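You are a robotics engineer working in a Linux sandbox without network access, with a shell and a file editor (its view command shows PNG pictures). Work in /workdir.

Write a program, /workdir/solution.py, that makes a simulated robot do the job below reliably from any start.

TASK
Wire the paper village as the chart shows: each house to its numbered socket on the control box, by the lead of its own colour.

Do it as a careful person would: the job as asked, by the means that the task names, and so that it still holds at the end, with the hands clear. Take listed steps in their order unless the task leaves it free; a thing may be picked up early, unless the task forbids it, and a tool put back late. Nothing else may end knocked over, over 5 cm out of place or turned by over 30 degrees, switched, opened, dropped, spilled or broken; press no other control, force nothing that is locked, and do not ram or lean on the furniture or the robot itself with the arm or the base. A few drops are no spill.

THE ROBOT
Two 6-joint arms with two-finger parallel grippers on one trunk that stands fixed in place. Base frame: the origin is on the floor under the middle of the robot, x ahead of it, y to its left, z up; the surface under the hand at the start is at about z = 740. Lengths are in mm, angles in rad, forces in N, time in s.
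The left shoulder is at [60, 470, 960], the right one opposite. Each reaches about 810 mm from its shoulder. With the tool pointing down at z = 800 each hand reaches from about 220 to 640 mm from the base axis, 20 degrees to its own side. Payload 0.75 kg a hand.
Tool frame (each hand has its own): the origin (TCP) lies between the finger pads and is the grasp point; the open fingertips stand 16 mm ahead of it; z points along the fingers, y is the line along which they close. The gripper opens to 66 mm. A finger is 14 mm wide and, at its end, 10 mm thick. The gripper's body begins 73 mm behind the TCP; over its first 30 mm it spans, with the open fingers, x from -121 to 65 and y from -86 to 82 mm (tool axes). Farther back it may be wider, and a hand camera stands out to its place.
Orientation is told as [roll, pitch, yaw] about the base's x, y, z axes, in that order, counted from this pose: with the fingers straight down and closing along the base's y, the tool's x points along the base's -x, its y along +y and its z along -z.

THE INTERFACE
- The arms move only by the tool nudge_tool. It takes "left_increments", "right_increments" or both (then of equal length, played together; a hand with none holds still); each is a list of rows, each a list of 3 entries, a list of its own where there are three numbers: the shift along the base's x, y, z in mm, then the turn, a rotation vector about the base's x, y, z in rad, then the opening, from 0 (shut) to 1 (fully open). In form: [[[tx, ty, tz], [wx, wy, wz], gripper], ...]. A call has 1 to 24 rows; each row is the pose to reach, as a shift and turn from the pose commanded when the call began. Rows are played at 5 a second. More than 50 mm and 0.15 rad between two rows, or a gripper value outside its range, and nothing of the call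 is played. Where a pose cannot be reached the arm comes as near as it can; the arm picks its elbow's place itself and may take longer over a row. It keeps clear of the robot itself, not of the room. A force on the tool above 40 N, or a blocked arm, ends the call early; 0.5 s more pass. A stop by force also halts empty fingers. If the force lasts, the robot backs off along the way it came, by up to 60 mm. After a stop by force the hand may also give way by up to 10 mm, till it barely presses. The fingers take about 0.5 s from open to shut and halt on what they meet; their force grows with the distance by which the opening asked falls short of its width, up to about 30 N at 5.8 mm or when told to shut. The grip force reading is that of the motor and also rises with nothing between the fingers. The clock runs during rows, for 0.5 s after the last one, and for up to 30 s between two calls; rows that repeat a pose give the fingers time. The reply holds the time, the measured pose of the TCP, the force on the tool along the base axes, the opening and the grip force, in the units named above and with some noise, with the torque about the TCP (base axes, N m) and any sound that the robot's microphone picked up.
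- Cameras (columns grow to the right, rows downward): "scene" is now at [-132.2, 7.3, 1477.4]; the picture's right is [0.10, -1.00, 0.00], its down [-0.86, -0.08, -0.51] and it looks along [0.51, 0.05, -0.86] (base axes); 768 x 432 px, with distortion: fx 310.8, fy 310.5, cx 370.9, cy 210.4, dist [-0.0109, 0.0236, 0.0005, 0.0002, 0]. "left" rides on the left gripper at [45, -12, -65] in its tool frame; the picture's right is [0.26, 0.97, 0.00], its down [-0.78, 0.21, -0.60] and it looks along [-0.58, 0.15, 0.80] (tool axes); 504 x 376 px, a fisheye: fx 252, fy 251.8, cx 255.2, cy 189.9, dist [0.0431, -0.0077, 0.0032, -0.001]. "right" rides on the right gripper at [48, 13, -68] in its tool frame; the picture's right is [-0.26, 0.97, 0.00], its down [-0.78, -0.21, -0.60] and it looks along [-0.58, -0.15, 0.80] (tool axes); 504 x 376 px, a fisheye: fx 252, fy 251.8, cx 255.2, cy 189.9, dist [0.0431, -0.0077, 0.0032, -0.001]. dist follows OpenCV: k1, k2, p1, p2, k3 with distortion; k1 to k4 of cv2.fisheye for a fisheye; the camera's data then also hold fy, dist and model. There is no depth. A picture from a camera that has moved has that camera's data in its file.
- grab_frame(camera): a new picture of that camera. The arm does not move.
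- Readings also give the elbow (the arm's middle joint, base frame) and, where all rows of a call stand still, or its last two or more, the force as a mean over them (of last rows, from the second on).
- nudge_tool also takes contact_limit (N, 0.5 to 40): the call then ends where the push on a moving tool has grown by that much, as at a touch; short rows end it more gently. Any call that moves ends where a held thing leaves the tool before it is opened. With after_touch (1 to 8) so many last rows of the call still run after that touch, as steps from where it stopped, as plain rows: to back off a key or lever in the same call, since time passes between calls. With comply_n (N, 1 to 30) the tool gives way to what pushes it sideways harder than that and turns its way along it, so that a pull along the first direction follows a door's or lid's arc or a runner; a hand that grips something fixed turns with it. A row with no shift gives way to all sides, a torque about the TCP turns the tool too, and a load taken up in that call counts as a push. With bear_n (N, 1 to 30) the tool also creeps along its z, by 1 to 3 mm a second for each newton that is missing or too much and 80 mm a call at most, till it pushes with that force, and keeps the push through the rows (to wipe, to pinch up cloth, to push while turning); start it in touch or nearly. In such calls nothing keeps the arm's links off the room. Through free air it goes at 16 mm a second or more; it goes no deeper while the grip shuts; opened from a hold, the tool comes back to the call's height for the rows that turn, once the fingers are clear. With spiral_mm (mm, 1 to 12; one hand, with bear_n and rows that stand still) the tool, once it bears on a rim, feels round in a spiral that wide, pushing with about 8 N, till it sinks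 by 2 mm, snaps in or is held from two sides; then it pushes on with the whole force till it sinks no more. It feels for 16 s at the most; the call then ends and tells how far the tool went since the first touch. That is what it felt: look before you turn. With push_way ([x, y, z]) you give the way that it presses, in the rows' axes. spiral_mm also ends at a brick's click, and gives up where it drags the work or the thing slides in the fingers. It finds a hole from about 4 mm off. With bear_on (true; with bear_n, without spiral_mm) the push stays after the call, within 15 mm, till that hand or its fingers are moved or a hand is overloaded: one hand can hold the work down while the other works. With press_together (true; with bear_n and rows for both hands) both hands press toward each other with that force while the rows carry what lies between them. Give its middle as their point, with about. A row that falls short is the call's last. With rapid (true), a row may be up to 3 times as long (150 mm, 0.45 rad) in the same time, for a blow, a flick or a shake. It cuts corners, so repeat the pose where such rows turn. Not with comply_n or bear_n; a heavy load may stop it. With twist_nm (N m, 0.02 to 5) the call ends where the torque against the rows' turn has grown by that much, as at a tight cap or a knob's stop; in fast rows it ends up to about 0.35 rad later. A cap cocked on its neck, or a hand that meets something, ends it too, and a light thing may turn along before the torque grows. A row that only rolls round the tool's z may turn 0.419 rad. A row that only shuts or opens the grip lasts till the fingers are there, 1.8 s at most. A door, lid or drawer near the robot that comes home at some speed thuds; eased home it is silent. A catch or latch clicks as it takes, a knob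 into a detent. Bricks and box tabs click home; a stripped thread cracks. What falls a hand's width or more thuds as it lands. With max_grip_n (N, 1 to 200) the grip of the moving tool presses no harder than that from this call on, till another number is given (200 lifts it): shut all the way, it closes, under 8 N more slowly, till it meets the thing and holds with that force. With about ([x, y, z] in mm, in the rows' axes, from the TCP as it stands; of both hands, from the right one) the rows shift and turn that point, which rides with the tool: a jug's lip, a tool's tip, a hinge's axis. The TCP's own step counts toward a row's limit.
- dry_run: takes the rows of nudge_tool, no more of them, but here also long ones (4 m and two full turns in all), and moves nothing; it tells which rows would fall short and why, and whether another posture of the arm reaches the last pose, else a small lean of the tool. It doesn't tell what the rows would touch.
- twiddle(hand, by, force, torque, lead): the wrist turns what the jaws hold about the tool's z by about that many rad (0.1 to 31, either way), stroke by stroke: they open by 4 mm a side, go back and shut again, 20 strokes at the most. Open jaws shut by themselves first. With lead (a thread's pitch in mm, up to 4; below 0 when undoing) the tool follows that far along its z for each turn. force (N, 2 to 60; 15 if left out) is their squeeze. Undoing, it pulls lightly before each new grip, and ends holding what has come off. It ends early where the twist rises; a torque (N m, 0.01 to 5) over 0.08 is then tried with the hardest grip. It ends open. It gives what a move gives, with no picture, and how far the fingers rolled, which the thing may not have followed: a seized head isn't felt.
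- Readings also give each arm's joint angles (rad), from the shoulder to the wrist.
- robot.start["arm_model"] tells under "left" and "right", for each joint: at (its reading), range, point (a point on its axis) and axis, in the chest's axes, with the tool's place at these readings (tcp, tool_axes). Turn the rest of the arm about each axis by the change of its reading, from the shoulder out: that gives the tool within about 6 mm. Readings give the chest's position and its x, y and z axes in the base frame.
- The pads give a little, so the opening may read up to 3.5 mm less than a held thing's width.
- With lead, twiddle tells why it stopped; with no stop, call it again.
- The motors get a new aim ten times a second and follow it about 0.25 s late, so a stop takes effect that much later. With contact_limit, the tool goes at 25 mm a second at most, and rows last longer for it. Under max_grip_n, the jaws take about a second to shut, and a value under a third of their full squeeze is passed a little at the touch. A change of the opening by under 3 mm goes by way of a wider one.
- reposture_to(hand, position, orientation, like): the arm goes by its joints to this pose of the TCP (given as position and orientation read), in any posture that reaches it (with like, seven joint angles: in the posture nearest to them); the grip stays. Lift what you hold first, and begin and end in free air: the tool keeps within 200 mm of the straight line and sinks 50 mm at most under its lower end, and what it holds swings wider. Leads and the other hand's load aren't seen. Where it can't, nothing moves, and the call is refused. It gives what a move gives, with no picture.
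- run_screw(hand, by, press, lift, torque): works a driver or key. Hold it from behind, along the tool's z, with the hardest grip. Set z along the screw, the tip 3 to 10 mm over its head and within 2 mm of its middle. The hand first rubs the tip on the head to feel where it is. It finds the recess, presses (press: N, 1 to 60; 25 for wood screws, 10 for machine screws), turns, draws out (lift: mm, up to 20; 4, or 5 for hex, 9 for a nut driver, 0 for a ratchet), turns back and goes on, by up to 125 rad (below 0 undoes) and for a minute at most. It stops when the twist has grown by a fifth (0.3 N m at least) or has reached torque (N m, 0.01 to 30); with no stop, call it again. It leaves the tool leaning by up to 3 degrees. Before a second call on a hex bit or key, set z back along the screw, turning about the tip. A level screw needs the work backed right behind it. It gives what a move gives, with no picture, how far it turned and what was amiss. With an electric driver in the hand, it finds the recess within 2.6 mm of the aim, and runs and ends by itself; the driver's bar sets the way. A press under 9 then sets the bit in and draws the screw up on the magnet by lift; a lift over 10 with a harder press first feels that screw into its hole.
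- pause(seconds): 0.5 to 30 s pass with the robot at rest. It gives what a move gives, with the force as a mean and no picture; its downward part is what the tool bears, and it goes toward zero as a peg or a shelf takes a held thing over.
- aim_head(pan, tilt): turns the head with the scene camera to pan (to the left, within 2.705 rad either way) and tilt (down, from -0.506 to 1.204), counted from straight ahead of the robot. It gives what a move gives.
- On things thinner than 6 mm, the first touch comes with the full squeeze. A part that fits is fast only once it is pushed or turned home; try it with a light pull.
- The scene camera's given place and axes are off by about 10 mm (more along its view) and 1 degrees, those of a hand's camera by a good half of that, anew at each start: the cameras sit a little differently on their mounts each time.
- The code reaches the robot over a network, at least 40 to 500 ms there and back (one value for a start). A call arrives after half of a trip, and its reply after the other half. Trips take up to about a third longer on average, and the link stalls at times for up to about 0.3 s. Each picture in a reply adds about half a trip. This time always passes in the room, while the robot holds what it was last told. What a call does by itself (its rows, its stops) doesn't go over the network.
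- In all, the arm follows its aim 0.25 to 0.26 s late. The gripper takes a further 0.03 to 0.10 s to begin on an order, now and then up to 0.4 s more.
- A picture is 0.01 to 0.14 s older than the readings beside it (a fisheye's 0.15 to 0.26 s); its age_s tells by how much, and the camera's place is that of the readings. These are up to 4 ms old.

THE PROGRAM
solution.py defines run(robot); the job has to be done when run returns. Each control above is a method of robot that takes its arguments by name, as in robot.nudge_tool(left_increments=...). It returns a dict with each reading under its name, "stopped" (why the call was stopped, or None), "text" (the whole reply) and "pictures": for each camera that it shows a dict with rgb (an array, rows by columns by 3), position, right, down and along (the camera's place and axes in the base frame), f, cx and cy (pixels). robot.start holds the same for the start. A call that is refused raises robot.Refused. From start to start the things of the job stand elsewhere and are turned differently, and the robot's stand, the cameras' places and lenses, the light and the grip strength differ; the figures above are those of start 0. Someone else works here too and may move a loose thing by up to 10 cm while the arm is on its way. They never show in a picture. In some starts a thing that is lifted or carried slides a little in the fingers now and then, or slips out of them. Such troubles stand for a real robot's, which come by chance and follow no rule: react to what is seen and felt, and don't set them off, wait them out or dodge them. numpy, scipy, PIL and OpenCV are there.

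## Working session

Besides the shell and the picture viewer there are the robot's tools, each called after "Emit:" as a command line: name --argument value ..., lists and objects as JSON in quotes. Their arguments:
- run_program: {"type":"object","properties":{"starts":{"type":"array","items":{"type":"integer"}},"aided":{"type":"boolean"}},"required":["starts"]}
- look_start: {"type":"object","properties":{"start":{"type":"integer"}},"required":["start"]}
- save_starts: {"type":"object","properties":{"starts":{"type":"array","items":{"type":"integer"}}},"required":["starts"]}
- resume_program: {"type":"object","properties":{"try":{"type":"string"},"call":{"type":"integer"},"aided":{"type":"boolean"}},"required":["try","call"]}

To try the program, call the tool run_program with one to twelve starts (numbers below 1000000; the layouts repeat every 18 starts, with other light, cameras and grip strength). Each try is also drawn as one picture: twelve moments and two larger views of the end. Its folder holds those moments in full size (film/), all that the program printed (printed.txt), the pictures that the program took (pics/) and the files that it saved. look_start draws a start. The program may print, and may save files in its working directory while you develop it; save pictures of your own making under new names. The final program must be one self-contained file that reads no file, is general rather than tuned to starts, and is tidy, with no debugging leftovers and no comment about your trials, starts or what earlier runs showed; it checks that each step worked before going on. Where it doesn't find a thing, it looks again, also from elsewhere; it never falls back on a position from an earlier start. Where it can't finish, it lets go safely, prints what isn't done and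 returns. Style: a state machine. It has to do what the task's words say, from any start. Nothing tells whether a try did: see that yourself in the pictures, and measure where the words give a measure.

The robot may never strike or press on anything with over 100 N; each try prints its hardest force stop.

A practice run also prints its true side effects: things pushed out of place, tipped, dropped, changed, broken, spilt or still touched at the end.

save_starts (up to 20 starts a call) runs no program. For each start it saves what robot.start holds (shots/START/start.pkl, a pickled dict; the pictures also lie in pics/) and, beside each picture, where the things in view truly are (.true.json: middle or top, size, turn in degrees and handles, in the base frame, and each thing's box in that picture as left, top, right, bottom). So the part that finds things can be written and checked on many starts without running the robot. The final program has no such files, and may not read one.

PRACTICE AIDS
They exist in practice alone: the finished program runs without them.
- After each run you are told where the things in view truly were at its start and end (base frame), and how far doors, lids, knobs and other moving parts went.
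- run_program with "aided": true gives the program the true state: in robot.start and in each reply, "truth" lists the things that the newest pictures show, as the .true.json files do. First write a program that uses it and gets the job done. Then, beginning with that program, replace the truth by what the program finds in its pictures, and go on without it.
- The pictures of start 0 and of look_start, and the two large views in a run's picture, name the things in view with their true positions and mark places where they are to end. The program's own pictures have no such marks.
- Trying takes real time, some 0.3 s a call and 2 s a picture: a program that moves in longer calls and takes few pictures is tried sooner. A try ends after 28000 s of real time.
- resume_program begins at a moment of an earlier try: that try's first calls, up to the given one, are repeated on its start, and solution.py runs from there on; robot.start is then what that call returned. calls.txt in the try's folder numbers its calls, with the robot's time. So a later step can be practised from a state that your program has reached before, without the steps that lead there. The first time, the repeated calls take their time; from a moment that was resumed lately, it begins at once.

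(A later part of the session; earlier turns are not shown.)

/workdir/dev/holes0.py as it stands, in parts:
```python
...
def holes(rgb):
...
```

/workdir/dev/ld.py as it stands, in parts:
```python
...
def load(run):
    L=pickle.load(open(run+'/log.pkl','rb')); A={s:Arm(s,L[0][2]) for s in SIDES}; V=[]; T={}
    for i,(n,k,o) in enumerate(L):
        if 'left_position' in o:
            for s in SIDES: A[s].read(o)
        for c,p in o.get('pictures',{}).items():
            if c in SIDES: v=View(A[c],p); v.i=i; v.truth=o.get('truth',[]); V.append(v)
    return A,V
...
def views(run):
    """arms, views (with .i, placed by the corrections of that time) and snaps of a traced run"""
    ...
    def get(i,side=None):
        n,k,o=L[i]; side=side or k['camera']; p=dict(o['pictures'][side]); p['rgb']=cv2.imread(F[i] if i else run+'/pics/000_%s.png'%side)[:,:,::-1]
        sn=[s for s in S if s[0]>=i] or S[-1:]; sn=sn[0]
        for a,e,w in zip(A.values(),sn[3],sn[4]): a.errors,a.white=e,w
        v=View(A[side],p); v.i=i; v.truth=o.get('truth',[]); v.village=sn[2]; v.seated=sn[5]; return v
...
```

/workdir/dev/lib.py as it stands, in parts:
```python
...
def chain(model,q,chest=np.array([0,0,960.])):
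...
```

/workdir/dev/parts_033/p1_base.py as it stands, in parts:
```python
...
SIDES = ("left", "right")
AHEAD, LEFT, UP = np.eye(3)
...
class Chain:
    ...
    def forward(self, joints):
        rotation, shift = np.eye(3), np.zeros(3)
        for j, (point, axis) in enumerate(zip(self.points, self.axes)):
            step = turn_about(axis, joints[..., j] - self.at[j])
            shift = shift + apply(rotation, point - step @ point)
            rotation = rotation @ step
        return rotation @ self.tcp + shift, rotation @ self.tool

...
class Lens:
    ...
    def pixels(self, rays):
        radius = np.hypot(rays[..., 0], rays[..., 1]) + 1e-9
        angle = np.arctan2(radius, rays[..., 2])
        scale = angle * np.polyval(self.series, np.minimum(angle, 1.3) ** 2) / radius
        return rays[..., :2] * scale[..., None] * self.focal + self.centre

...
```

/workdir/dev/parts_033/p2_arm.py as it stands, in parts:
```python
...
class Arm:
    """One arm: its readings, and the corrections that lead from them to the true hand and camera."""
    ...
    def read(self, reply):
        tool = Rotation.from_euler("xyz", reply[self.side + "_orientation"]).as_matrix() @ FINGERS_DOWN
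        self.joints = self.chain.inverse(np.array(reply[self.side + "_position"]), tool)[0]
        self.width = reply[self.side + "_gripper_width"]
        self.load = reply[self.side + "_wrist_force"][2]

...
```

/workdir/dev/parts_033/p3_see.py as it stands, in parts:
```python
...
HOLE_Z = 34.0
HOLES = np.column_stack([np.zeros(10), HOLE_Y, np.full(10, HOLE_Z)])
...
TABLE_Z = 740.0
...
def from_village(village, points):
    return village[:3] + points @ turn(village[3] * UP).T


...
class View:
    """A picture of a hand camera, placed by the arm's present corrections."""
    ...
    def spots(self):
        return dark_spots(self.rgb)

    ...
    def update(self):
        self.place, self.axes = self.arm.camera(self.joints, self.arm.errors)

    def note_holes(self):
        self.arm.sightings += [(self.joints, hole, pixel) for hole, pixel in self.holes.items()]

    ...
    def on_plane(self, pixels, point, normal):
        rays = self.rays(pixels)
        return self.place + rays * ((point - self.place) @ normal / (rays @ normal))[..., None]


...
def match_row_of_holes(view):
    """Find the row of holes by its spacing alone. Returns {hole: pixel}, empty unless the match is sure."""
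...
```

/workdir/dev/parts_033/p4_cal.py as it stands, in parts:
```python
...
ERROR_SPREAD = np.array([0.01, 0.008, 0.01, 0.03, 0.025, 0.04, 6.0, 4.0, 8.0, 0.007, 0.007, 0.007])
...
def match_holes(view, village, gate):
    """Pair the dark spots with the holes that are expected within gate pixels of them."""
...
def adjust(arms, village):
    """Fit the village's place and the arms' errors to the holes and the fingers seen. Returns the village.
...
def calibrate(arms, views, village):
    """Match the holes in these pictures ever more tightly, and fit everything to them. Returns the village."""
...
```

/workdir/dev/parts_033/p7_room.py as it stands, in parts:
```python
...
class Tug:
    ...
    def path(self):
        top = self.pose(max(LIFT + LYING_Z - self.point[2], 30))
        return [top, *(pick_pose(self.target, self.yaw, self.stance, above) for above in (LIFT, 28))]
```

```bash
cd /workdir/dev; cat > t67.py <<'EOF'
import pickle,glob,numpy as np
np.set_printoptions(precision=2,suppress=True,linewidth=200)
allq=[]
for f in sorted(glob.glob('../runs/0[23]*/log.pkl')):
    try: L=pickle.load(open(f,'rb'))
    except Exception as e: print(f,e); continue
    for s in('left','right'):
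        Q=np.array([[i]+list(o[s+'_joint angles'])+list(o[s+'_position']) for i,(n,k,o) in enumerate(L) if s+'_joint angles' in o])
        allq.append(Q)
        x=Q[:,6]*np.cos(Q[:,5])
        if np.abs(Q[:,5]).max()>1.45 or Q[:,6].min()<0.18:
            j=np.abs(Q[:,5]).argmax(); k=x.argmin()
            print(f[8:22],s,'maxq3',Q[j,[0,5,6,8,9,10]],'minx %.2f'%x[k],Q[k,[0,5,6,8,9,10]],(np.abs(Q[:,5])>1.45).sum())
Q=np.vstack(allq); print(len(Q),np.histogram(np.abs(Q[:,5]),[0,.5,1,1.2,1.3,1.4,1.5,1.6,1.8,2,4]))
print(np.histogram(Q[:,6]*np.cos(Q[:,5]),[-2,-.2,-.1,0,.05,.1,.15,.2,3]))
EOF
python t67.py
```

```text
024_start37/lo right maxq3 [ 627.     -1.97    0.26  347.1  -188.4   761.6 ] minx -0.10 [ 628.     -1.97    0.27  347.7  -186.7   760.9 ] 3
024_start44/lo right maxq3 [ 946.     -1.65    0.59  429.6  -216.8   774.6 ] minx -0.04 [ 946.     -1.65    0.59  429.6  -216.8   774.6 ] 8
024_start46/lo left maxq3 [205.    -1.54   0.31 466.1  279.5  779.5 ] minx 0.01 [205.    -1.54   0.31 466.1  279.5  779.5 ] 6
025_start70/lo right maxq3 [ 339.     -1.78    0.28  421.1  -365.4   779.2 ] minx -0.06 [ 339.     -1.78    0.28  421.1  -365.4   779.2 ] 7
025_start72/lo right maxq3 [ 280.     -2.29    0.33  424.2  -379.3   787.5 ] minx -0.22 [ 280.     -2.29    0.33  424.2  -379.3   787.5 ] 9
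033_start1076/ left maxq3 [ 57.    -1.54   0.27 391.7  375.1  760.  ] minx 0.01 [ 57.    -1.54   0.27 391.7  375.1  760.  ] 3
033_start83/lo left maxq3 [397.     2.31   0.33 413.3  349.1  767.7 ] minx -0.22 [397.     2.31   0.33 413.3  349.1  767.7 ] 6
033_start86/lo right maxq3 [ 303.     -1.65    0.28  441.6  -376.1   797.2 ] minx -0.02 [ 303.     -1.65    0.28  441.6  -376.1   797.2 ] 1
033_start89/lo right maxq3 [ 326.     -2.46    0.36  443.7  -371.7   780.1 ] minx -0.29 [ 323.     -2.46    0.38  442.1  -370.1   780.2 ] 7
19732 (array([16747,  2754,   144,    17,    18,     7,     9,    13,     5,    18]), array([0. , 0.5, 1. , 1.2, 1.3, 1.4, 1.5, 1.6, 1.8, 2. , 4. ]))
(array([    9,    12,    15,    16,    15,    41,   141, 19483]), array([-2.  , -0.2 , -0.1 ,  0.  ,  0.05,  0.1 ,  0.15,  0.2 ,  3.  ]))
```

Emit:
save_starts --starts '[90,91,92,93,94,95,96,97,98,99,100,101,103,104,105,106,107,108,110,111]'

```text
shots/90: start.pkl, pics/000_scene.true.json, pics/000_right.true.json, pics/000_left.true.json
shots/91: start.pkl, pics/000_scene.true.json, pics/000_right.true.json, pics/000_left.true.json
shots/92: start.pkl, pics/000_scene.true.json, pics/000_right.true.json, pics/000_left.true.json
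shots/93: start.pkl, pics/000_scene.true.json, pics/000_right.true.json, pics/000_left.true.json
shots/94: start.pkl, pics/000_scene.true.json, pics/000_right.true.json, pics/000_left.true.json
shots/95: start.pkl, pics/000_scene.true.json, pics/000_right.true.json, pics/000_left.true.json
shots/96: start.pkl, pics/000_scene.true.json, pics/000_right.true.json, pics/000_left.true.json
shots/97: start.pkl, pics/000_scene.true.json, pics/000_right.true.json, pics/000_left.true.json
shots/98: start.pkl, pics/000_scene.true.json, pics/000_right.true.json, pics/000_left.true.json
shots/99: start.pkl, pics/000_scene.true.json, pics/000_right.true.json, pics/000_left.true.json
shots/100: start.pkl, pics/000_scene.true.json, pics/000_right.true.json, pics/000_left.true.json
shots/101: start.pkl, pics/000_scene.true.json, pics/000_right.true.json, pics/000_left.true.json
shots/103: start.pkl, pics/000_scene.true.json, pics/000_right.true.json, pics/000_left.true.json
shots/104: start.pkl, pics/000_scene.true.json, pics/000_right.true.json, pics/000_left.true.json
shots/105: start.pkl, pics/000_scene.true.json, pics/000_right.true.json, pics/000_left.true.json
shots/106: start.pkl, pics/000_scene.true.json, pics/000_right.true.json, pics/000_left.true.json
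shots/107: start.pkl, pics/000_scene.true.json, pics/000_right.true.json, pics/000_left.true.json
shots/108: start.pkl, pics/000_scene.true.json, pics/000_right.true.json, pics/000_left.true.json
shots/110: start.pkl, pics/000_scene.true.json, pics/000_right.true.json, pics/000_left.true.json
shots/111: start.pkl, pics/000_scene.true.json, pics/000_right.true.json, pics/000_left.true.json
```

Emit:
save_starts --starts '[113,78,79,80,81,82,83,84,85,86,87,88,89]'

```text
shots/113: start.pkl, pics/000_scene.true.json, pics/000_right.true.json, pics/000_left.true.json
shots/78: start.pkl, pics/000_scene.true.json, pics/000_right.true.json, pics/000_left.true.json
shots/79: start.pkl, pics/000_scene.true.json, pics/000_right.true.json, pics/000_left.true.json
shots/80: start.pkl, pics/000_scene.true.json, pics/000_right.true.json, pics/000_left.true.json
shots/81: start.pkl, pics/000_scene.true.json, pics/000_right.true.json, pics/000_left.true.json
shots/82: start.pkl, pics/000_scene.true.json, pics/000_right.true.json, pics/000_left.true.json
shots/83: start.pkl, pics/000_scene.true.json, pics/000_right.true.json, pics/000_left.true.json
shots/84: start.pkl, pics/000_scene.true.json, pics/000_right.true.json, pics/000_left.true.json
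shots/85: start.pkl, pics/000_scene.true.json, pics/000_right.true.json, pics/000_left.true.json
shots/86: start.pkl, pics/000_scene.true.json, pics/000_right.true.json, pics/000_left.true.json
shots/87: start.pkl, pics/000_scene.true.json, pics/000_right.true.json, pics/000_left.true.json
shots/88: start.pkl, pics/000_scene.true.json, pics/000_right.true.json, pics/000_left.true.json
shots/89: start.pkl, pics/000_scene.true.json, pics/000_right.true.json, pics/000_left.true.json
```

```bash
cd /workdir/dev; nproc; for d in ../runs/0[1-3]*; do n=$(basename $d); s=${n##*start}; t=-; [ -f $d/log.pkl ] && t=L; [ -f ../shots/$s/start.pkl ] && t=${t}S; echo -n "${n/_start/:}$t "; done; echo; cat lay.py | head -20
```

```text
2
010:0LS 011:0LS 012:0LS 013:0LS 013:15LS 014:0LS 014:1LS 014:2LS 014:3LS 014:4LS 014:5LS 014:6LS 014:7LS 014:8LS 015:10LS 015:11LS 015:12LS 015:13LS 015:14LS 015:15-S 015:16LS 015:17LS 015:9LS 016:0LS 016:9LS 017:0LS 017:14LS 017:2LS 017:5LS 017:7LS 017:9LS 018:18L 018:19L 018:20L 018:21L 018:22L 018:23L 018:24L 018:25L 018:26L 018:27L 018:28L 018:29L 019:22L 019:23L 019:25L 019:26L 019:29L 019:30L 019:31L 019:32L 019:33L 019:34L 019:35L 019:41L 020:41L 021:54- 021:55- 021:56- 021:57- 021:58- 021:59- 021:60- 021:61- 021:62- 021:63- 021:64- 021:65- 022:54L 022:57L 022:58L 022:62L 023:54L 023:58L 024:36L 024:37L 024:38L 024:39L 024:44L 024:46L 025:66L 025:67L 025:68L 025:69L 025:70L 025:71L 025:72L 025:73L 025:74L 025:75L 025:76L 025:77L 026:78-S 026:79-S 026:80-S 026:81-S 026:82-S 026:83-S 026:84-S 026:85-S 026:86-S 026:87-S 026:88-S 026:89-S 027:89LS 033:1007LS 033:1008LS 033:1010LS 033:1015LS 033:1020LS 033:1064LS 033:1070LS 033:1074LS 033:1076LS 033:83LS 033:86LS 033:89LS 034:100-S 034:101-S 034:90-S 034:91-S 034:92-S 034:93-S 034:94-S 034:95-S 034:96-S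 034:97-S 034:98-S 034:99-S 035:102-S 035:103-S 035:104-S 035:105-S 035:106-S 035:107-S 035:108-S 035:109-S 035:110-S 035:111-S 035:112-S 035:113-S 
import json,glob,pickle,numpy as np
def things(s):
    T={}
    for f in sorted(glob.glob(f'/workdir/shots/{s}/pics/*.true.json')):
        for t in json.load(open(f))['things']: T[(t['name'],tuple(t['centre']))]=t
    return list(T.values())
if __name__=='__main__':
  for s in range(18):
    T=things(s); S=pickle.load(open(f'/workdir/shots/{s}/start.pkl','rb'))
    print(s,[(t['centre'],t['yaw']) for t in T if 'chart' in t['name']],S['chest position'],np.round(S['left_position']),np.round(S['right_position']))
    print('    ',' '.join('%s(%d,%d,%d|%d)'%(t['name'][0],*t['centre'],t['yaw']) for t in sorted(T,key=lambda t:(t['centre'][1]<-60,t['name'])) if 'plug' in t['name']))
```

```bash
cd /workdir/dev; cat > mkcal.py <<'EOF'
from ld import *
import json,os
runs={}
for d in sorted(glob.glob('/workdir/runs/0*')):
    n=os.path.basename(d); s=int(n.split('start')[1])
    if int(n[:3])>=17 and n[:3] not in('020','023','027') and (os.path.exists(d+'/log.pkl') or os.path.exists('/workdir/shots/%d/start.pkl'%s)): runs[s]=d
out={}
for s,run in runs.items():
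    fs=sorted(glob.glob(run+'/pics/*.png'),key=lambda f:int(f.split('/')[-1].split('_')[0]))
    def pic(f):
        p=json.load(open(f[:-3]+'json')); p['rgb']=cv2.imread(f)[:,:,::-1].copy(); return f.split('_')[-1][:-4],p
    st=pickle.load(open(run+'/log.pkl','rb'))[0][2] if os.path.exists(run+'/log.pkl') else pickle.load(open('/workdir/shots/%d/start.pkl'%s,'rb'))
    st=dict(st); st['pictures']={k:dict(st['pictures'][k],rgb=cv2.imread(run+'/pics/000_%s.png'%k)[:,:,::-1].copy()) for k in SIDES}
    fs=[f for f in fs if '/000_' not in f]
    P=[pic(f) for f in fs[:16]]
    A={k:Arm(k,st) for k in SIDES}; n=0; V=[]
    for k in range(4):
        V+=[View(A[c],p) for c,p in P[2*k:2*k+2]]; n+=2
        if k>0 and all(any(match_row_of_holes(v) for v in V if v.arm is a) for a in A.values()): break
    low=[f for f in fs[n+8:] if json.load(open(f[:-3]+'json'))['position'][2]<835][:14]
    out[s]=dict(run=run,start=st,survey=P[:n],close=P[n:n+8],low=[pic(f) for f in low])
    print(s,n,end=' | ',flush=True)
pickle.dump(out,open('/tmp/cal.pkl','wb'))
EOF
python mkcal.py; ls -la /tmp/cal.pkl; free -g | head -2
```

```text
               total        used        free      shared  buff/cache   available
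Mem:               3           0           3           0           0           3[ WARN:0@1.049] global loadsave.cpp:275 findDecoder imread_('/workdir/runs/017_start0/pics/000_left.png'): can't open/read file: check file path/integrity
Traceback (most recent call last):
  File "/workdir/dev/mkcal.py", line 13, in <module>
    st=dict(st); st['pictures']={k:dict(st['pictures'][k],rgb=cv2.imread(run+'/pics/000_%s.png'%k)[:,:,::-1].copy()) for k in SIDES}
                                                              ~~~~~~~~~~~~~~~~~~~~~~~~~~~~~~~~~~~~^^^^^^^^^^
TypeError: 'NoneType' object is not subscriptable
ls: cannot access '/tmp/cal.pkl': No such file or directory
```

```bash
cd /workdir/dev; for d in ../runs/0[1-3]*; do [ -f $d/pics/000_left.png ] || echo -n "$(basename $d) "; done; echo; df -h /workdir /tmp | cat; ls ../runs/017_start0 ../runs/018_start18
sed -i "s/if int(n\[:3\])>=17 and/if os.path.exists(d+'\/pics\/000_left.png') and int(n[:3])>=17 and/; s/^    out\[s\]=dict(\(.*\))$/    pickle.dump(dict(\1),open('\/tmp\/cal\/%d.pkl'%s,'wb'))/; \$d" mkcal.py; mkdir -p /tmp/cal; python mkcal.py; du -sh /tmp/cal
```

```text
010_start0 011_start0 012_start0 013_start0 013_start15 014_start0 014_start1 014_start2 014_start3 014_start4 014_start5 014_start6 014_start7 014_start8 015_start10 015_start11 015_start12 015_start13 015_start14 015_start15 015_start16 015_start17 015_start9 016_start0 016_start9 017_start0 017_start14 017_start2 017_start5 017_start7 017_start9 018_start18 018_start19 018_start20 018_start21 018_start22 018_start23 018_start24 018_start25 018_start26 018_start27 018_start28 018_start29 019_start22 019_start23 019_start25 019_start26 019_start29 019_start30 019_start31 019_start32 019_start33 019_start34 019_start35 019_start41 020_start41 021_start54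 021_start55 021_start56 021_start57 021_start58 021_start59 021_start60 021_start61 021_start62 021_start63 021_start64 021_start65 022_start54 022_start57 022_start58 022_start62 
Filesystem      Size  Used Avail Use% Mounted on
/dev/vda        252G  5.2G   77G   7% /
/dev/vda        252G  5.2G   77G   7% /
../runs/017_start0:
calls.txt
film.png
log.pkl
printed.txt
snaps.pkl
solution.py
trace.txt

../runs/018_start18:
calls.txt
film.png
log.pkl
printed.txt
snaps.pkl
solution.py
trace.txt
36 4 | 37 4 | 38 4 | 39 4 | 44 4 | 46 4 | 66 4 | 67 4 | 68 4 | 69 4 | 70 4 | 71 4 | 72 4 | 73 4 | 74 4 | 75 4 | 76 4 | 77 4 | 78 4 | 79 4 | 80 4 | 81 4 | 82 4 | 83 4 | 84 4 | 85 4 | 86 4 | 87 4 | 88 4 | 89 4 | 1007 4 | 1008 4 | 1010 4 | 1015 4 | 1020 4 | 1064 4 | 1070 4 | 1074 4 | 1076 4 | 100 4 | 101 4 | 90 4 | 91 4 | 92 4 | 93 4 | 94 4 | 95 4 | 96 4 | 97 4 | 98 4 | 99 4 | 102 4 | 103 4 | 104 4 | 105 4 | 106 4 | 107 4 | 108 4 | 109 4 | 110 4 | 111 4 | 112 4 | 113 4 | 858M	/tmp/cal
```

```bash
cd /workdir/dev; cat > t68.py <<'EOF'
import os; os.environ['OMP_NUM_THREADS']=os.environ['OPENBLAS_NUM_THREADS']='1'
from ld import *
from multiprocessing import Pool
cv2.setNumThreads(1)
if len(sys.argv)>1 and sys.argv[1].endswith('.py'): exec(open(sys.argv[1]).read())
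SP=int(os.environ.get('SPOIL',0))
def spoil(v,rng):
    s=v.spots; s=s[rng.random(len(s))>0.15]
    k=rng.choice(len(v.spots),6) if len(v.spots) else []
    f=v.spots[k]+np.c_[rng.uniform(-40,40,(len(k),2)),np.zeros(len(k))] if len(k) else np.zeros((0,3))
    v.__dict__['spots']=np.vstack([s,f])
def one(s):
    D=pickle.load(open('/tmp/cal/%d.pkl'%s,'rb')); st=D['start']; A={k:Arm(k,st) for k in SIDES}; arms=list(A.values()); t=time.process_time()
    V=[View(A[k],st['pictures'][k]) for k in SIDES]+[View(A[c],p) for c,p in D['survey']]
    for v in V[2:]: v.holes=match_row_of_holes(v)
    rng=np.random.default_rng(s+1000*SP)
    if SP:
        for v in V:
            if not v.holes: spoil(v,rng)
    best=max(V,key=lambda v:len(v.holes))
    places=best.on_plane(np.array(list(best.holes.values())),(TABLE_Z+HOLE_Z)*UP,UP)
    vil=calibrate(arms,V,np.r_[(places-HOLES[list(best.holes)]).mean(0),0.0])
    st1=[((a.errors/ERROR_SPREAD)**2).sum() for a in arms]; v1=vil.copy(); e1=[a.errors.copy() for a in arms]
    C=[View(A[c],p) for c,p in D['close']]
    if SP:
        for v in C: spoil(v,rng)
    V+=C; vil=calibrate(arms,V,vil); t=time.process_time()-t
    res=lambda v:[np.linalg.norm(v.pixels(from_village(vil,HOLES[k]))-p) for k,p in v.holes.items()]
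    R=[x for v in V for x in res(v)]
    P=[]
    for c,p in D['low']:
        v=View(A[c],p); v.holes=match_holes(v,vil,12)
        if v.holes: P.append(np.median(res(v)))
    dx=min((vil[0]-470,vil[0]-520),key=abs); dy=min((vil[1]+90,vil[1]+40,vil[1]-10),key=abs)
    shift=max(np.linalg.norm(a.chain.forward(v.joints+e[:6])[0]-v1[:3]-(a.chain.forward(v.joints+a.errors[:6])[0]-vil[:3])) for a,e in zip(arms,e1) for v in C if v.arm is a)
    return [s,*st1,shift,*[((a.errors/ERROR_SPREAD)**2).sum() for a in arms],*[len(a.sightings) for a in arms],*[sum(bool(v.holes) for v in C if v.arm is a) for a in arms],max(R),np.median(R),np.median(P) if P else 99,max(P) if P else 99,dx,dy,np.degrees(vil[3]),t]
if __name__=='__main__':
    S=sorted(int(f[9:-4]) for f in glob.glob('/tmp/cal/*.pkl'))
    with Pool(2) as p: R=np.array(p.map(one,S))
    print('s st1L st1R shift stL stR nL nR vL vR maxres medres medpred maxpred dx dy yaw cpu')
    for q in (0,50,90,100): print(q,np.percentile(R,q,axis=0)[1:])
    bad=(R[:,1:3].max(1)>45)|(R[:,4:6].max(1)>45)|(R[:,10]>3)|(R[:,12]>2.2)|(R[:,8:10].min(1)<3)
    for r in R[bad][:14]: print(r)
    print('bad',bad.sum(),'gross',((R[:,12]>3)|(R[:,4:6].max(1)>80)).sum(),'mean pred',np.minimum(R[:,12],5).mean().round(3))
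EOF
time python t68.py; SPOIL=1 python t68.py | tail -1
```

```text
s st1L st1R shift stL stR nL nR vL vR maxres medres medpred maxpred dx dy yaw cpu
0 [  4.3   3.1   0.5   4.3   2.5  17.   10.    2.    1.    0.4   0.1   0.5   1.1  -6.4 -20.8  -1.4   5.6]
50 [11.2 10.4  3.3 10.9  9.3 22.  19.   4.   4.   1.3  0.3  2.   4.9 -0.2  0.3  0.1  7.4]
90 [38.6 24.7 10.6 43.6 26.  25.  22.8  4.   4.   6.7  0.5  4.2 10.2  3.4  3.6  0.4  8.6]
100 [ 73.7 309.8  25.4  48.5 483.6  27.   25.    4.    4.   15.    0.8  10.   11.6   5.7   6.    0.7  10.5]
[36.  11.3 11.9  4.9  6.5 13.  20.  16.   4.   4.   4.7  0.5  4.3  9.7 -0.7  0.3  0.7  7.8]
[37.   7.6  5.5  1.2  5.8  6.4 25.  19.   4.   4.   1.1  0.2  2.5  5.2  0.1  0.9  0.1  7. ]
[38.  13.9 69.  25.4 13.8 14.2 21.  17.   4.   4.   1.1  0.4  1.1  2.1 -0.2  1.5  0.2  8. ]
[44.   6.7 22.   6.4  8.  25.8 22.  18.   4.   4.   6.6  0.3  1.4  2.2  0.9  1.9  0.1  7. ]
[46.  13.7 52.6 23.8 11.6 35.2 22.  16.   4.   4.   4.1  0.2  2.4  7.  -5.   3.2  0.7  9.7]
[68.  73.7 20.6 17.5 35.1  4.9 18.  19.   4.   4.   6.2  0.4  4.1 10.9  2.9 -4.5 -1.1  8.4]
[69.   7.3 19.   4.2  9.8 21.7 20.  19.   4.   4.   5.2  0.3  4.5 11.2  3.9  5.6  0.4  6.6]
[71.  44.7  9.6  1.3 47.9  5.7 20.  17.   4.   4.   0.7  0.3  3.   5.5 -5.7 -0.7  0.2  8.3]
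[72.   6.9 11.5  1.8  8.4  9.6 25.  19.   4.   4.   1.   0.3  2.2  9.4  0.3 -1.5 -0.   7.9]
[73.   5.8 12.2  0.9  8.5 11.7 25.  20.   4.   4.   2.3  0.3  3.7 10.3 -1.1  1.1  0.1  6.4]
[74.   4.7  7.9  3.5  9.   4.4 21.  20.   4.   4.   7.1  0.4  0.8  3.1  1.1  0.8 -0.   7.9]
[76.   4.3  8.8  3.5  4.9 14.6 23.  18.   4.   4.   1.3  0.6  3.2 11.6 -0.5 -1.3 -0.5  6. ]
[78.  24.6  8.7  2.4 35.6  8.8 20.  22.   4.   4.   1.3  0.4  2.6  4.8 -1.4 -3.4 -0.3  7.5]
[81.  19.2  7.6  3.3  8.8  5.8 24.  23.   4.   4.   6.1  0.5  3.3 10.6 -1.3 -1.8  0.1  7.4]
bad 39 gross 14 mean pred 2.218
bad 42 gross 16 mean pred 2.328
real	4m27.028s
user	8m18.742s
sys	0m14.738s
```

```bash
cd /workdir/dev; cat > calv1.py <<'EOF'
LIM=float(os.environ.get('LIM',12)); RES=float(os.environ.get('RES',2.0)); MINH=int(os.environ.get('MINH',2))
def strain(arms):
    return sum(((arm.errors / ERROR_SPREAD) ** 2).sum() for arm in arms)
def refit(arms, views, village):
    for arm in arms:
        arm.sightings = []
    for view in views:
        view.note_holes()
    village = adjust(arms, village)
    for view in views:
        view.update()
    return village
def misses(view,village):
    return np.linalg.norm(view.pixels(from_village(village,HOLES[list(view.holes)]))-list(view.holes.values()),axis=1)
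def calibrate(arms, views, village):
    for arm in arms:
        arm.fingers = find_fingers(arm, views)
    village = refit(arms, views, village)
    waiting = [view for view in views if not view.holes]
    while waiting:
        matches = {view: match_holes(view, village, 40) for view in waiting}
        view = max(waiting, key=lambda view: len(matches[view]))
        if len(matches[view])<MINH: break
        waiting.remove(view)
        errors, before = [arm.errors for arm in arms], strain(arms)
        view.holes = matches[view]
        tried = refit(arms, views, village)
        if os.environ.get('VERB'): print(views.index(view),view.arm.side,list(map(int,view.holes)),'%.1f'%(strain(arms)-before),misses(view,tried))
        if strain(arms) < before + LIM and np.median(misses(view,tried)) < RES:
            village = tried
        else:
            view.holes = {}
            for arm, e in zip(arms, errors): arm.errors = e
            for v in views: v.update()
    for view in views:
        view.holes = match_holes(view, village, float(os.environ.get('G',4)))
    return refit(arms, views, village)
EOF
python - <<'EOF'
import re
s=open('/workdir/dev/t68.py').read()
s=s.replace("SP=int(","""_ff=find_fingers
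def find_fingers(arm,views):
    f='/tmp/calf/%d_%s_%d.pkl'%(CUR,arm.side,len(views))
    if not os.path.exists(f): pickle.dump(_ff(arm,views),open(f,'wb'))
    return pickle.load(open(f,'rb'))
SP=int(""").replace("def one(s):\n","def one(s):\n    global CUR; CUR=s\n").replace("    with Pool(2)","    if os.environ.get('VERB'):\n        for s in os.environ['VERB'].split(): print(np.array(one(int(s))))\n        sys.exit()\n    with Pool(2)")
s=s.replace("bad=(R[:,1:3].max(1)>45)|(R[:,4:6].max(1)>45)|(R[:,10]>3)|(R[:,12]>2.2)|(R[:,8:10].min(1)<3)","bad=(R[:,1:3].max(1)>45)|(R[:,4:6].max(1)>45)|(R[:,10]>4)|(R[:,12]>4)|(R[:,8:10].min(1)<3)")
open('/workdir/dev/t68.py','w').write(s)
EOF
mkdir -p /tmp/calf; VERB="112 68 46 38" python t68.py calv1.py; time python t68.py calv1.py
```

```text
0 left [2, 4, 6] 3.7 [2.9 0.2 1.8]
8 left [0, 1, 2, 3, 4] 11.6 [0.3 0.3 0.1 0.1 0.3]
9 right [7, 8, 9] 5.8 [0.1 0.1 0.2]
12 left [0, 4, 5] 44.8 [0.4 0.4 0.5]
6 left [0, 1] 2.0 [0.3 1.2]
7 right [8, 9] 1.3 [0.1 0.4]
11 right [8, 9] -7.3 [0.1 0.2]
13 right [8, 9] -0.8 [0.1 0.3]
[112.    7.8  14.    6.8  11.2  18.7  21.   17.    4.    4.    3.    0.5   8.8   8.8  -2.8  -1.7   0.5  11.7]
1 right [4, 5, 6] 5.5 [18.6  0.1 20. ]
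8 left [0, 1, 2, 3, 4] 9.3 [0.1 0.1 0.1 0.  0.1]
1 right [3, 4, 5] 2.3 [17.3  0.1 18.2]
9 right [7, 8, 9] 0.7 [0.1 0.  0. ]
6 left [0, 1] 6.7 [0.9 0.7]
7 right [8, 9] 5.7 [0.5 0.4]
11 right [8, 9] 3.2 [0.1 0.1]
13 right [8, 9] 1.0 [0.1 0.1]
[68.  14.8  2.8  9.3 45.4  3.9 18.  18.   4.   4.   1.3  0.3  3.6 11.3  3.5 -5.7 -1.  10.6]
0 left [3, 4, 5, 6] 1.3 [ 4.2 18.9  1.7 19. ]
0 left [3, 4, 5, 6] -2.2 [ 4.2 19.   1.7 18.9]
6 left [1, 2, 5, 6] -3.5 [ 0.1  0.3 16.8  0.5]
7 right [3, 4, 7, 8] 67.7 [12.2  3.6  4.5  0.7]
8 left [0, 1, 2, 3] 2.9 [0.1 0.1 0.  0.1]
9 right [7, 8, 9] 6.8 [0.2 0.1 0.1]
10 left [0, 1] 0.3 [0.2 0.2]
12 left [0, 1] -0.2 [0.2 0.2]
[46.  12.5 27.4  4.1 11.1 37.2 21.  16.   4.   4.   0.9  0.2  2.3  8.8 -4.6  3.6  0.6  9.8]
0 left [2, 3, 4, 5] 2.9 [ 0.4  0.4  0.5 19. ]
8 left [0, 1, 2, 3, 4] 6.1 [0.1 0.1 0.1 0.  0.1]
9 right [7, 8, 9] 0.8 [0.3 0.1 0.2]
6 left [0, 1] 5.0 [0.9 0.4]
7 right [8, 9] -3.2 [0.3 0.5]
10 left [0, 1] 0.5 [0.3 0.2]
11 right [8, 9] -1.0 [0.6 0.5]
12 left [0, 1] -0.0 [0.1 0.4]
[38.  10.8  7.5  2.2 13.8 14.2 21.  17.   4.   4.   1.1  0.4  1.1  2.1 -0.2  1.5  0.2  9.6]
s st1L st1R shift stL stR nL nR vL vR maxres medres medpred maxpred dx dy yaw cpu
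0 [ 4.   2.8  0.5  4.3  2.5  8.  14.   0.   2.   0.4  0.1  0.5  1.1 -8.8 -7.6 -1.   7.3]
50 [ 8.5  9.1  3.5 10.7  9.2 21.  18.   4.   4.   1.1  0.3  1.7  4.8  0.3 -0.3  0.  10.4]
90 [21.7 18.2  9.2 41.9 22.6 25.  22.8  4.   4.   1.7  0.4  3.5 10.2  3.5  3.4  0.4 11.8]
100 [31.1 30.2 15.4 52.  50.6 27.  24.   4.   4.   3.4  0.6  8.8 11.6  5.7  6.   0.7 14.5]
[68.  14.8  2.8  9.3 45.4  3.9 18.  18.   4.   4.   1.3  0.3  3.6 11.3  3.5 -5.7 -1.   9.5]
[71.  28.6  5.5 10.9 48.9  4.6  8.  17.   1.   4.   0.4  0.1  2.8  5.8 -2.7 -2.  -0.2 13.5]
[82.   4.9 24.2  3.8 10.4 40.2 26.  17.   4.   4.   1.7  0.3  4.5  9.6 -3.3  4.1  0.7  9.8]
[89.  25.3 12.5  9.  43.5  8.5  9.  19.   1.   4.   0.5  0.2  3.8  7.2 -0.9 -2.5 -0.4 10.7]
[94.   6.2 13.9  2.9  9.1 15.4 20.  14.   4.   2.   1.2  0.4  1.6  5.7  0.5 -0.6 -0.6 11. ]
[96.  31.1  6.7  4.1 52.  15.6 14.  17.   2.   4.   1.7  0.5  5.3  7.1 -8.8  2.4  0.7 11.6]
[100.    5.7  30.2   3.6   5.1  50.6  22.   18.    4.    4.    3.4   0.5   1.6  10.6  -3.    6.    0.3  10.3]
[104.   28.6   8.8   3.8  49.3   7.1  11.   17.    0.    4.    0.8   0.1   0.5   8.2   4.4  -6.9  -1.   10. ]
[107.   24.    8.5  15.4  48.5   6.9  25.   17.    4.    4.    1.9   0.4   2.    3.6  -3.2  -1.6   0.1  12.7]
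[112.    7.8  14.    6.8  11.2  18.7  21.   17.    4.    4.    3.    0.5   8.8   8.8  -2.8  -1.7   0.5  10.8]
[1007.    28.1   14.1    8.8   46.4   14.    11.    23.     1.     4.     0.6    0.2    3.8    6.1   -1.9   -3.    -0.3   14.5]
bad 11 gross 9 mean pred 1.995
real	6m7.425s
user	11m22.765s
sys	0m14.090s
```

```bash
cd /workdir/dev; cat > t69.py <<'EOF'
from ld import *
E=[]
seen={}
for f in sorted(glob.glob('../runs/0*/snaps.pkl')):
    if int(f[8:11])<17: continue
    S=pickle.load(open(f,'rb'))
    if len(S)>20: seen[f.split('start')[1][:-10]]=(S,f)
for s,(S,f) in seen.items():
    first=[x for x in S if x[1]=='read_chart']
    if not first: continue
    for k in (0,1):
        e0,e1=first[0][3][k],S[-1][3][k]; E.append(e1)
        if ((e0/ERROR_SPREAD)**2).sum()>33: print(s,'LR'[k],'first',e0/ERROR_SPREAD,first[0][2][:2],'\n       last',e1/ERROR_SPREAD,S[-1][2][:2])
E=np.array(E); print(len(E)); np.set_printoptions(precision=2); print((E/ERROR_SPREAD).mean(0)); print((E/ERROR_SPREAD).std(0)); print(np.abs(E/ERROR_SPREAD).max(0))
EOF
python t69.py
```

```text
28 R first [ 4.6  0.8 -0.8 -2.9 -0.  -0.7  0.3  1.  -1.2 -0.8 -0.   0.7] [515.8  13.5] 
       last [ 4.3  0.1 -0.5 -3.  -0.3 -1.   0.3  1.1 -1.2 -0.4  0.3  1. ] [515.5  14.1]
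31 R first [-3.2 -2.1  1.6  2.4  1.1 -2.1  0.5  2.1  0.7  0.3 -0.9  0.4] [466.2   8.1] 
       last [-3.1 -1.3  0.9  2.4  1.3 -2.1  0.5  2.1  0.7  0.1 -1.2  0.3] [466.7   8.9]
35 L first [-4.9 -0.9  0.5  4.2  1.  -0.6 -1.  -0.2 -0.1 -2.  -0.1  0.2] [464.4   9.1] 
       last [-5.2  0.2 -0.5  4.1  1.2 -0.6 -1.  -0.  -0.1 -1.3 -0.4  0.7] [467.2   9.3]
58 R first [-2.6 -1.2  1.5  0.9 -0.3 -0.9  1.4  1.2 -0.6 -0.3 -4.   0.9] [471.    8.2] 
       last [-1.5 -0.8  1.3  0.9  0.5 -0.3  1.5  1.1 -0.6 -0.7 -4.3  0.5] [470.2   7.2]
46 R first [ 4.7  0.9 -0.8 -3.  -0.1 -0.8 -0.7 -0.5  0.4  0.6  0.7  0.3] [515.   13.2] 
       last [ 4.4  0.2 -0.3 -3.  -0.3 -0.9 -0.7 -0.6  0.4  0.2  0.8  0.1] [515.1  13.9]
68 L first [ 2.7  3.  -3.4 -2.4 -0.2  0.8  0.7 -0.1 -0.1 -0.7 -0.   0.7] [472.9   5.5] 
       last [ 2.9  1.3 -1.8 -2.2 -0.5  0.7  0.7 -0.3 -0.1 -1.7 -0.3 -0.2] [470.9   7.9]
71 L first [-4.7 -0.8  0.4  4.1  1.2 -0.5 -1.5 -0.   1.  -0.4  1.6 -0.3] [464.3   9.3] 
       last [-5.2 -0.1  0.   4.1  1.2 -0.5 -1.5  0.1  0.9  0.2  1.4  0.2] [466.1  10.1]
89 L first [-4.6 -0.8  0.3  4.1  1.3 -0.5 -0.4 -0.2 -0.3 -2.2 -0.4 -1.5] [465.2   9.9] 
       last [-5.3 -0.4 -0.1  4.2  1.2 -0.6 -0.4  0.1 -0.3 -1.3 -0.4 -0.8] [467.1   9.8]
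1007 L first [-4.8 -0.1 -0.2  4.1  1.2 -0.5 -2.   0.2  0.7 -0.9 -0.4  0.6] [465.6   9.1] 
       last [-5.   0.1 -0.4  4.1  1.1 -0.6 -2.   0.2  0.7 -0.9 -0.4  0.7] [466.6   8.3]
112
[-0.27  0.04 -0.11  0.18  0.06 -0.29 -0.02  0.18  0.04 -0.16 -0.41 -0.06]
[1.8  0.57 0.56 1.42 0.74 0.93 0.94 1.   0.83 0.94 0.98 0.86]
[5.25 1.86 1.78 4.17 1.66 2.15 2.6  2.69 2.34 2.2  4.3  2.  ]
```

```bash
cd /workdir/dev; python - <<'EOF'
s=open('calv1.py').read()
s="ERROR_SPREAD[0]=0.022; ERROR_SPREAD[3]=0.045\n"+s
s=s.replace("            village = tried\n","            village = tried\n            view.holes = match_holes(view, village, 4)\n")
s=s.replace("        if os.environ.get('VERB'): print(","        print(CUR,views.index(view),len(view.holes),'%.1f %.1f'%(strain(arms)-before,np.median(misses(view,tried))),file=open('/tmp/rises.txt','a'))\n        if os.environ.get('VERB'): print(")
s=s.replace("'LIM',12","'LIM',20")
open('calv2.py','w').write(s)
EOF
rm -f /tmp/rises.txt; time python t68.py calv2.py; python - <<'EOF'
import numpy as np
R=np.loadtxt('/tmp/rises.txt'); np.set_printoptions(suppress=True)
print(len(R)); print(R[(R[:,3]>11)|((R[:,4]>1.2)&(R[:,1]>1))].tolist())
EOF
```

```text
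s st1L st1R shift stL stR nL nR vL vR maxres medres medpred maxpred dx dy yaw cpu
0 [ 2.9  2.3  0.6  3.8  2.2 13.  15.   1.   1.   0.4  0.1  0.5  1.  -9.  -7.7 -1.   6.4]
50 [ 7.7  7.4  3.3  9.9  7.5 21.  18.   4.   4.   1.1  0.3  1.8  4.9  0.2  0.1  0.   8.3]
90 [18.9 13.8  5.9 23.9 16.2 25.  22.   4.   4.   1.9  0.5  3.4 10.2  3.5  3.7  0.5 10.6]
100 [24.1 23.  12.3 50.2 40.  27.  24.   4.   4.   3.   0.6  8.7 11.9  5.8  5.9  0.7 13.4]
[66.   9.4 23.   1.6 15.9 26.7 22.  16.   4.   1.   2.1  0.6  6.9  8.2 -4.3  0.1  0.4 10.4]
[82.   3.9  9.8  4.2  9.8 17.3 26.  17.   4.   4.   1.7  0.3  4.5  9.7 -3.4  4.1  0.7  8.2]
[94.  23.7 10.5  6.5 50.2 10.9 18.  15.   2.   3.   2.6  0.5  2.2  5.3 -3.   4.2 -0.1  6.5]
[96.  24.1  4.9  2.5 49.6  7.  13.  18.   1.   4.   1.7  0.5  4.8  7.2 -9.   3.8  0.7 11.8]
[100.    4.7  19.5   4.2   3.8  40.   22.   16.    4.    2.    1.9   0.4   1.4   9.9  -1.8   5.9   0.5   6.7]
[104.   19.3   4.1   4.3  40.5   6.6  20.   17.    4.    4.    1.2   0.2   4.5   8.2   4.   -5.5  -0.9   7.6]
[106.   17.1  20.3   4.   16.7  31.4  23.   15.    4.    2.    2.7   0.4   1.6  10.   -1.5  -6.2  -0.7   7.8]
[109.   16.    7.3   4.2  25.6   5.3  19.   19.    2.    4.    2.7   0.3   0.7  11.9   3.2   0.7  -0.2   6.7]
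[112.    8.1  11.9   6.8   9.8  14.1  21.   17.    4.    4.    3.    0.5   8.7   8.7  -2.7  -1.9   0.5   8.7]
[1070.    15.1   13.4   12.3   28.    16.5   15.    16.     2.     4.     1.1    0.4    2.3    9.6    0.7    1.9   -0.1    8.3]
bad 10 gross 10 mean pred 2.049
538
[[36.0, 0.0, 3.0, 15.9, 2.1], [69.0, 1.0, 4.0, 16.9, 11.3], [37.0, 7.0, 4.0, 24.9, 9.8], [39.0, 0.0, 3.0, 14.2, 6.1], [71.0, 0.0, 3.0, 11.5, 2.5], [71.0, 0.0, 3.0, 14.0, 4.4], [44.0, 7.0, 3.0, 304.9, 12.6], [72.0, 7.0, 6.0, 12.1, 8.5], [46.0, 7.0, 4.0, 45.0, 4.0], [73.0, 6.0, 2.0, 5.3, 1.7], [66.0, 1.0, 5.0, 13.7, 0.9], [66.0, 7.0, 6.0, 132.5, 0.9], [74.0, 8.0, 5.0, 11.6, 0.1], [66.0, 11.0, 2.0, 12.0, 2.6], [66.0, 13.0, 2.0, 54.0, 1.6], [84.0, 0.0, 2.0, 33.3, 8.9], [87.0, 7.0, 4.0, 72.3, 5.1], [88.0, 7.0, 4.0, 5.7, 10.3], [89.0, 6.0, 3.0, 6.6, 1.5], [81.0, 0.0, 4.0, 17.7, 1.6], [81.0, 8.0, 5.0, 32.0, 0.3], [91.0, 1.0, 4.0, 14.1, 9.9], [94.0, 0.0, 3.0, 17.6, 1.4], [94.0, 8.0, 5.0, 16.2, 0.3], [94.0, 6.0, 4.0, 13.0, 6.8], [94.0, 10.0, 2.0, 7.0, 1.6], [95.0, 7.0, 4.0, 67.3, 5.0], [96.0, 8.0, 5.0, 20.8, 0.2], [96.0, 9.0, 3.0, 15.6, 0.0], [104.0, 8.0, 5.0, 20.5, 0.1], [104.0, 10.0, 2.0, 22.3, 0.2], [106.0, 1.0, 3.0, 11.3, 1.6], [107.0, 7.0, 6.0, 35.2, 12.5], [107.0, 8.0, 5.0, 12.8, 0.1], [107.0, 6.0, 3.0, -7.0, 1.6], [109.0, 0.0, 5.0, 12.1, 0.7], [111.0, 8.0, 5.0, 27.5, 0.1], [112.0, 12.0, 3.0, 33.1, 0.4], [1070.0, 0.0, 3.0, 12.6, 0.7], [1070.0, 8.0, 4.0, 16.7, 0.1], [1070.0, 7.0, 3.0, 165.2, 14.4], [1070.0, 6.0, 2.0, 18.6, 7.8], [1007.0, 0.0, 3.0, 16.3, 7.3], [1076.0, 8.0, 5.0, 16.7, 0.3]]
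real	5m4.160s
user	9m35.:00s
sys	0m3.426s
```

```bash
cd /workdir/dev; sed -e 's/waiting = \[view for view in views if not view.holes\]/views = views[2:]; waiting = [view for view in views if not view.holes]/; s/views.index(view)/views.index(view)+2/g; s/^    return refit(arms, views, village)/    village=refit(arms, views, village)\n    if os.environ.get("VERB"): print(*[a.errors\/ERROR_SPREAD for a in arms],sep="\\n")\n    return village/' calv2.py > calv3.py; VERB="96 104 112 66" python t68.py calv3.py
```

```text
2 left [0, 1] 8.2 [0.1 0.4]
[-1.1 -1.7 -0.3  2.8  0.6  0.8  1.3 -1.  -1.3  0.4  0.6 -2. ]
[ 0.1 -0.5  0.1 -1.2 -0.3 -0.9  0.4  0.6  0.6 -1.   0.2  0.4]
8 left [0, 1, 2, 3, 4] -6.1 [0.1 0.  0.1 0.  0. ]
9 right [7, 8, 9] 7.4 [0.2 0.  0. ]
7 right [8, 9] 1.8 [0.1 0.5]
11 right [8, 9] -1.0 [0.1 0. ]
[-1.5 -1.4  1.1  2.2 -0.5  0.9  1.4 -0.8 -1.3  0.9 -0.6 -1.7]
[ 0.4  0.   0.  -1.2  0.4 -0.2  0.5  0.6  0.7 -0.9 -1.1  0.6]
[96.  21.8  4.8  8.4 19.   5.3 18.  17.   4.   4.   1.2  0.4  1.3  5.1  0.6 -3.6 -0.2  6.2]
[ 1.2  0.  -1.2 -1.1 -0.6  0.6  0.1  0.5 -0.  -3.5 -0.5  0.3]
[-0.   0.3 -0.9  0.1  0.9  0.2  1.1  0.9 -0.4 -0.4 -0.1  0.7]
8 left [0, 1, 2, 3, 4] 14.7 [0.  0.  0.1 0.1 0.2]
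9 right [7, 8, 9] 1.2 [0. 0. 0.]
7 right [8, 9] 2.0 [0.3 0.2]
10 left [0, 1] 0.9 [0.  0.2]
[ 1.3  2.7 -3.2 -1.5 -0.1  0.8  0.1  0.6  0.  -3.1 -0.7  0.5]
[-0.2  1.1 -1.4 -0.   1.2  0.4  1.2  0.8 -0.4 -0.8 -0.7  0.4]
[104.   17.5   4.7   4.2  32.5   8.1  18.   16.    4.    4.    0.9   0.3   3.8   8.2   3.   -3.6  -0.9   5.9]
[-0.5 -0.5  0.1  0.7 -0.5  0.4  1.2 -0.6 -0.2 -0.6  0.  -0.6]
[-0.9  0.3  0.9  0.2 -0.1 -0.6 -1.7 -1.4 -0.5  0.2 -1.5  0.2]
8 left [0, 1, 2, 3, 4] 2.4 [0.1 0.  0.  0.1 0.2]
9 right [7, 8, 9] 7.6 [0.  0.1 0.2]
12 left [0, 4, 5] -2.9 [0.3 0.  0.2]
6 left [0, 1] -0.8 [0.5 0.6]
7 right [8, 9] -1.5 [0.1 0.6]
11 right [8, 9] -2.0 [0.2 0.1]
13 right [8, 9] -1.3 [0.1 0.4]
[-0.3 -0.3 -0.3  0.7 -0.5  0.3  1.2 -0.6 -0.2 -0.9  0.1 -0.7]
[-1.1 -0.6  0.9  0.7 -0.  -0.9 -1.7 -1.5 -0.5 -0.2 -1.3  0.1]
[112.    4.    9.6   3.6   4.1  10.6  20.   17.    4.    4.    1.2   0.4   1.4   1.4   1.   -2.3  -0.4   6. ]
[-0.5  0.1  0.8  0.1  0.  -0.8  0.8  1.  -0.   0.7  2.  -0.7]
[-1.  -0.3  0.4  0.8  0.2 -1.1 -1.3 -1.7 -0.3 -0.6 -1.1  0. ]
7 right [2, 3, 4, 5, 7, 8] 0.4 [ 0.4  8.4  0.3 14.4  0.1  0.1]
8 left [0, 1, 2, 3, 4] 6.8 [0.  0.1 0.1 0.  0.1]
9 right [7, 8, 9] -1.0 [0.1 0.  0.2]
6 left [0, 1] 1.7 [0.5 0.5]
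10 left [0, 1] 0.5 [0.3 0.2]
11 right [8, 9] 0.7 [0.1 0.3]
12 left [0, 1] -2.4 [0.2 0.1]
13 right [8, 9] 0.3 [0.1 0.1]
[-0.4 -1.3  1.2  0.6  0.6 -1.   0.8  1.1 -0.   1.4  2.7 -0.2]
[-0.5 -0.2  0.2  0.8  0.3 -1.  -1.3 -1.7 -0.3 -0.7 -1.1  0.1]
[66.   8.3  9.4  6.  16.1  8.5 18.  21.   4.   4.   0.7  0.2  1.2  1.8 -4.2  1.6  0.2  5.9]
```

```bash
cd /workdir/dev; rm -f /tmp/rises.txt; LIM=25 python t68.py calv3.py; python - <<'EOF'
import numpy as np
R=np.loadtxt('/tmp/rises.txt'); np.set_printoptions(suppress=True)
print(len(R)); print(R[(R[:,3]>11)|((R[:,4]>1.2)&(R[:,1]>1))].tolist())
EOF
```

```text
s st1L st1R shift stL stR nL nR vL vR maxres medres medpred maxpred dx dy yaw cpu
0 [ 3.   1.9  1.6  3.7  2.2 16.  14.   4.   3.   0.4  0.1  0.6  1.3 -7.  -7.8 -1.   5.1]
50 [ 7.   7.5  4.6  9.   7.5 19.  17.   4.   4.   1.   0.3  1.7  4.8  0.8 -0.4 -0.   7.4]
90 [16.9 12.9  7.6 20.2 14.  20.8 19.   4.   4.   1.5  0.4  3.2  8.5  3.9  3.2  0.4  8.6]
100 [22.1 14.9 18.5 36.7 20.5 21.  21.   4.   4.   2.2  0.6  3.9 11.7  5.9  4.7  0.8  9.9]
bad 0 gross 9 mean pred 1.88
417
[[37.0, 7.0, 4.0, 44.4, 8.9], [72.0, 7.0, 6.0, 11.5, 8.5], [44.0, 7.0, 3.0, 298.0, 12.6], [46.0, 7.0, 4.0, 45.0, 4.0], [87.0, 7.0, 4.0, 77.5, 5.1], [88.0, 7.0, 4.0, 7.5, 9.9], [89.0, 6.0, 3.0, 6.6, 1.5], [94.0, 6.0, 4.0, -3.3, 1.3], [95.0, 7.0, 4.0, 64.2, 5.1], [104.0, 8.0, 5.0, 14.7, 0.1], [107.0, 7.0, 6.0, 12.6, 12.6], [1070.0, 7.0, 4.0, 5.9, 11.1], [1076.0, 8.0, 5.0, 17.8, 0.2]]
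```

```bash
cd /workdir/dev; SPOIL=1 LIM=25 python t68.py calv3.py
```

```text
s st1L st1R shift stL stR nL nR vL vR maxres medres medpred maxpred dx dy yaw cpu
0 [ 3.   1.9  1.1  3.6  2.  13.  10.   2.   1.   0.4  0.1  0.5  1.6 -7.2 -7.8 -1.   5.3]
50 [ 6.7  7.3  4.5  8.8  7.  17.  16.   4.   4.   1.   0.2  1.8  4.9  0.7 -0.4 -0.1  7.2]
90 [14.1 12.6  7.4 20.6 14.4 19.  18.   4.   4.   1.6  0.4  2.8  8.9  4.   3.4  0.4  8.8]
100 [21.8 14.9 18.7 35.8 20.5 20.  20.   4.   4.   2.6  0.6  4.  11.8  6.   4.5  0.8  9.9]
[46.  12.2  9.8  4.9 10.8 10.1 19.  10.   4.   1.   0.7  0.2  2.2  5.2 -4.6  4.2  0.6  7.2]
[73.   5.5  8.2  1.9  7.9  7.  16.  15.   2.   4.   0.7  0.2  2.6  7.  -0.5  2.5 -0.   7. ]
[79.   8.2  1.9  3.6  8.6  4.8 13.  16.   2.   4.   1.6  0.1  1.   7.2  2.8 -2.4 -0.2  6.7]
[98.  10.5  9.5  6.4 11.  14.5 15.  13.   4.   2.   1.   0.2  1.7  3.3  0.6  3.5  0.6  5.4]
[1010.     5.1   10.5    2.2    5.2   11.5   13.    16.     2.     4.     0.5    0.1    2.4    6.3    2.     0.2    0.     5.8]
bad 5 gross 5 mean pred 1.92
```

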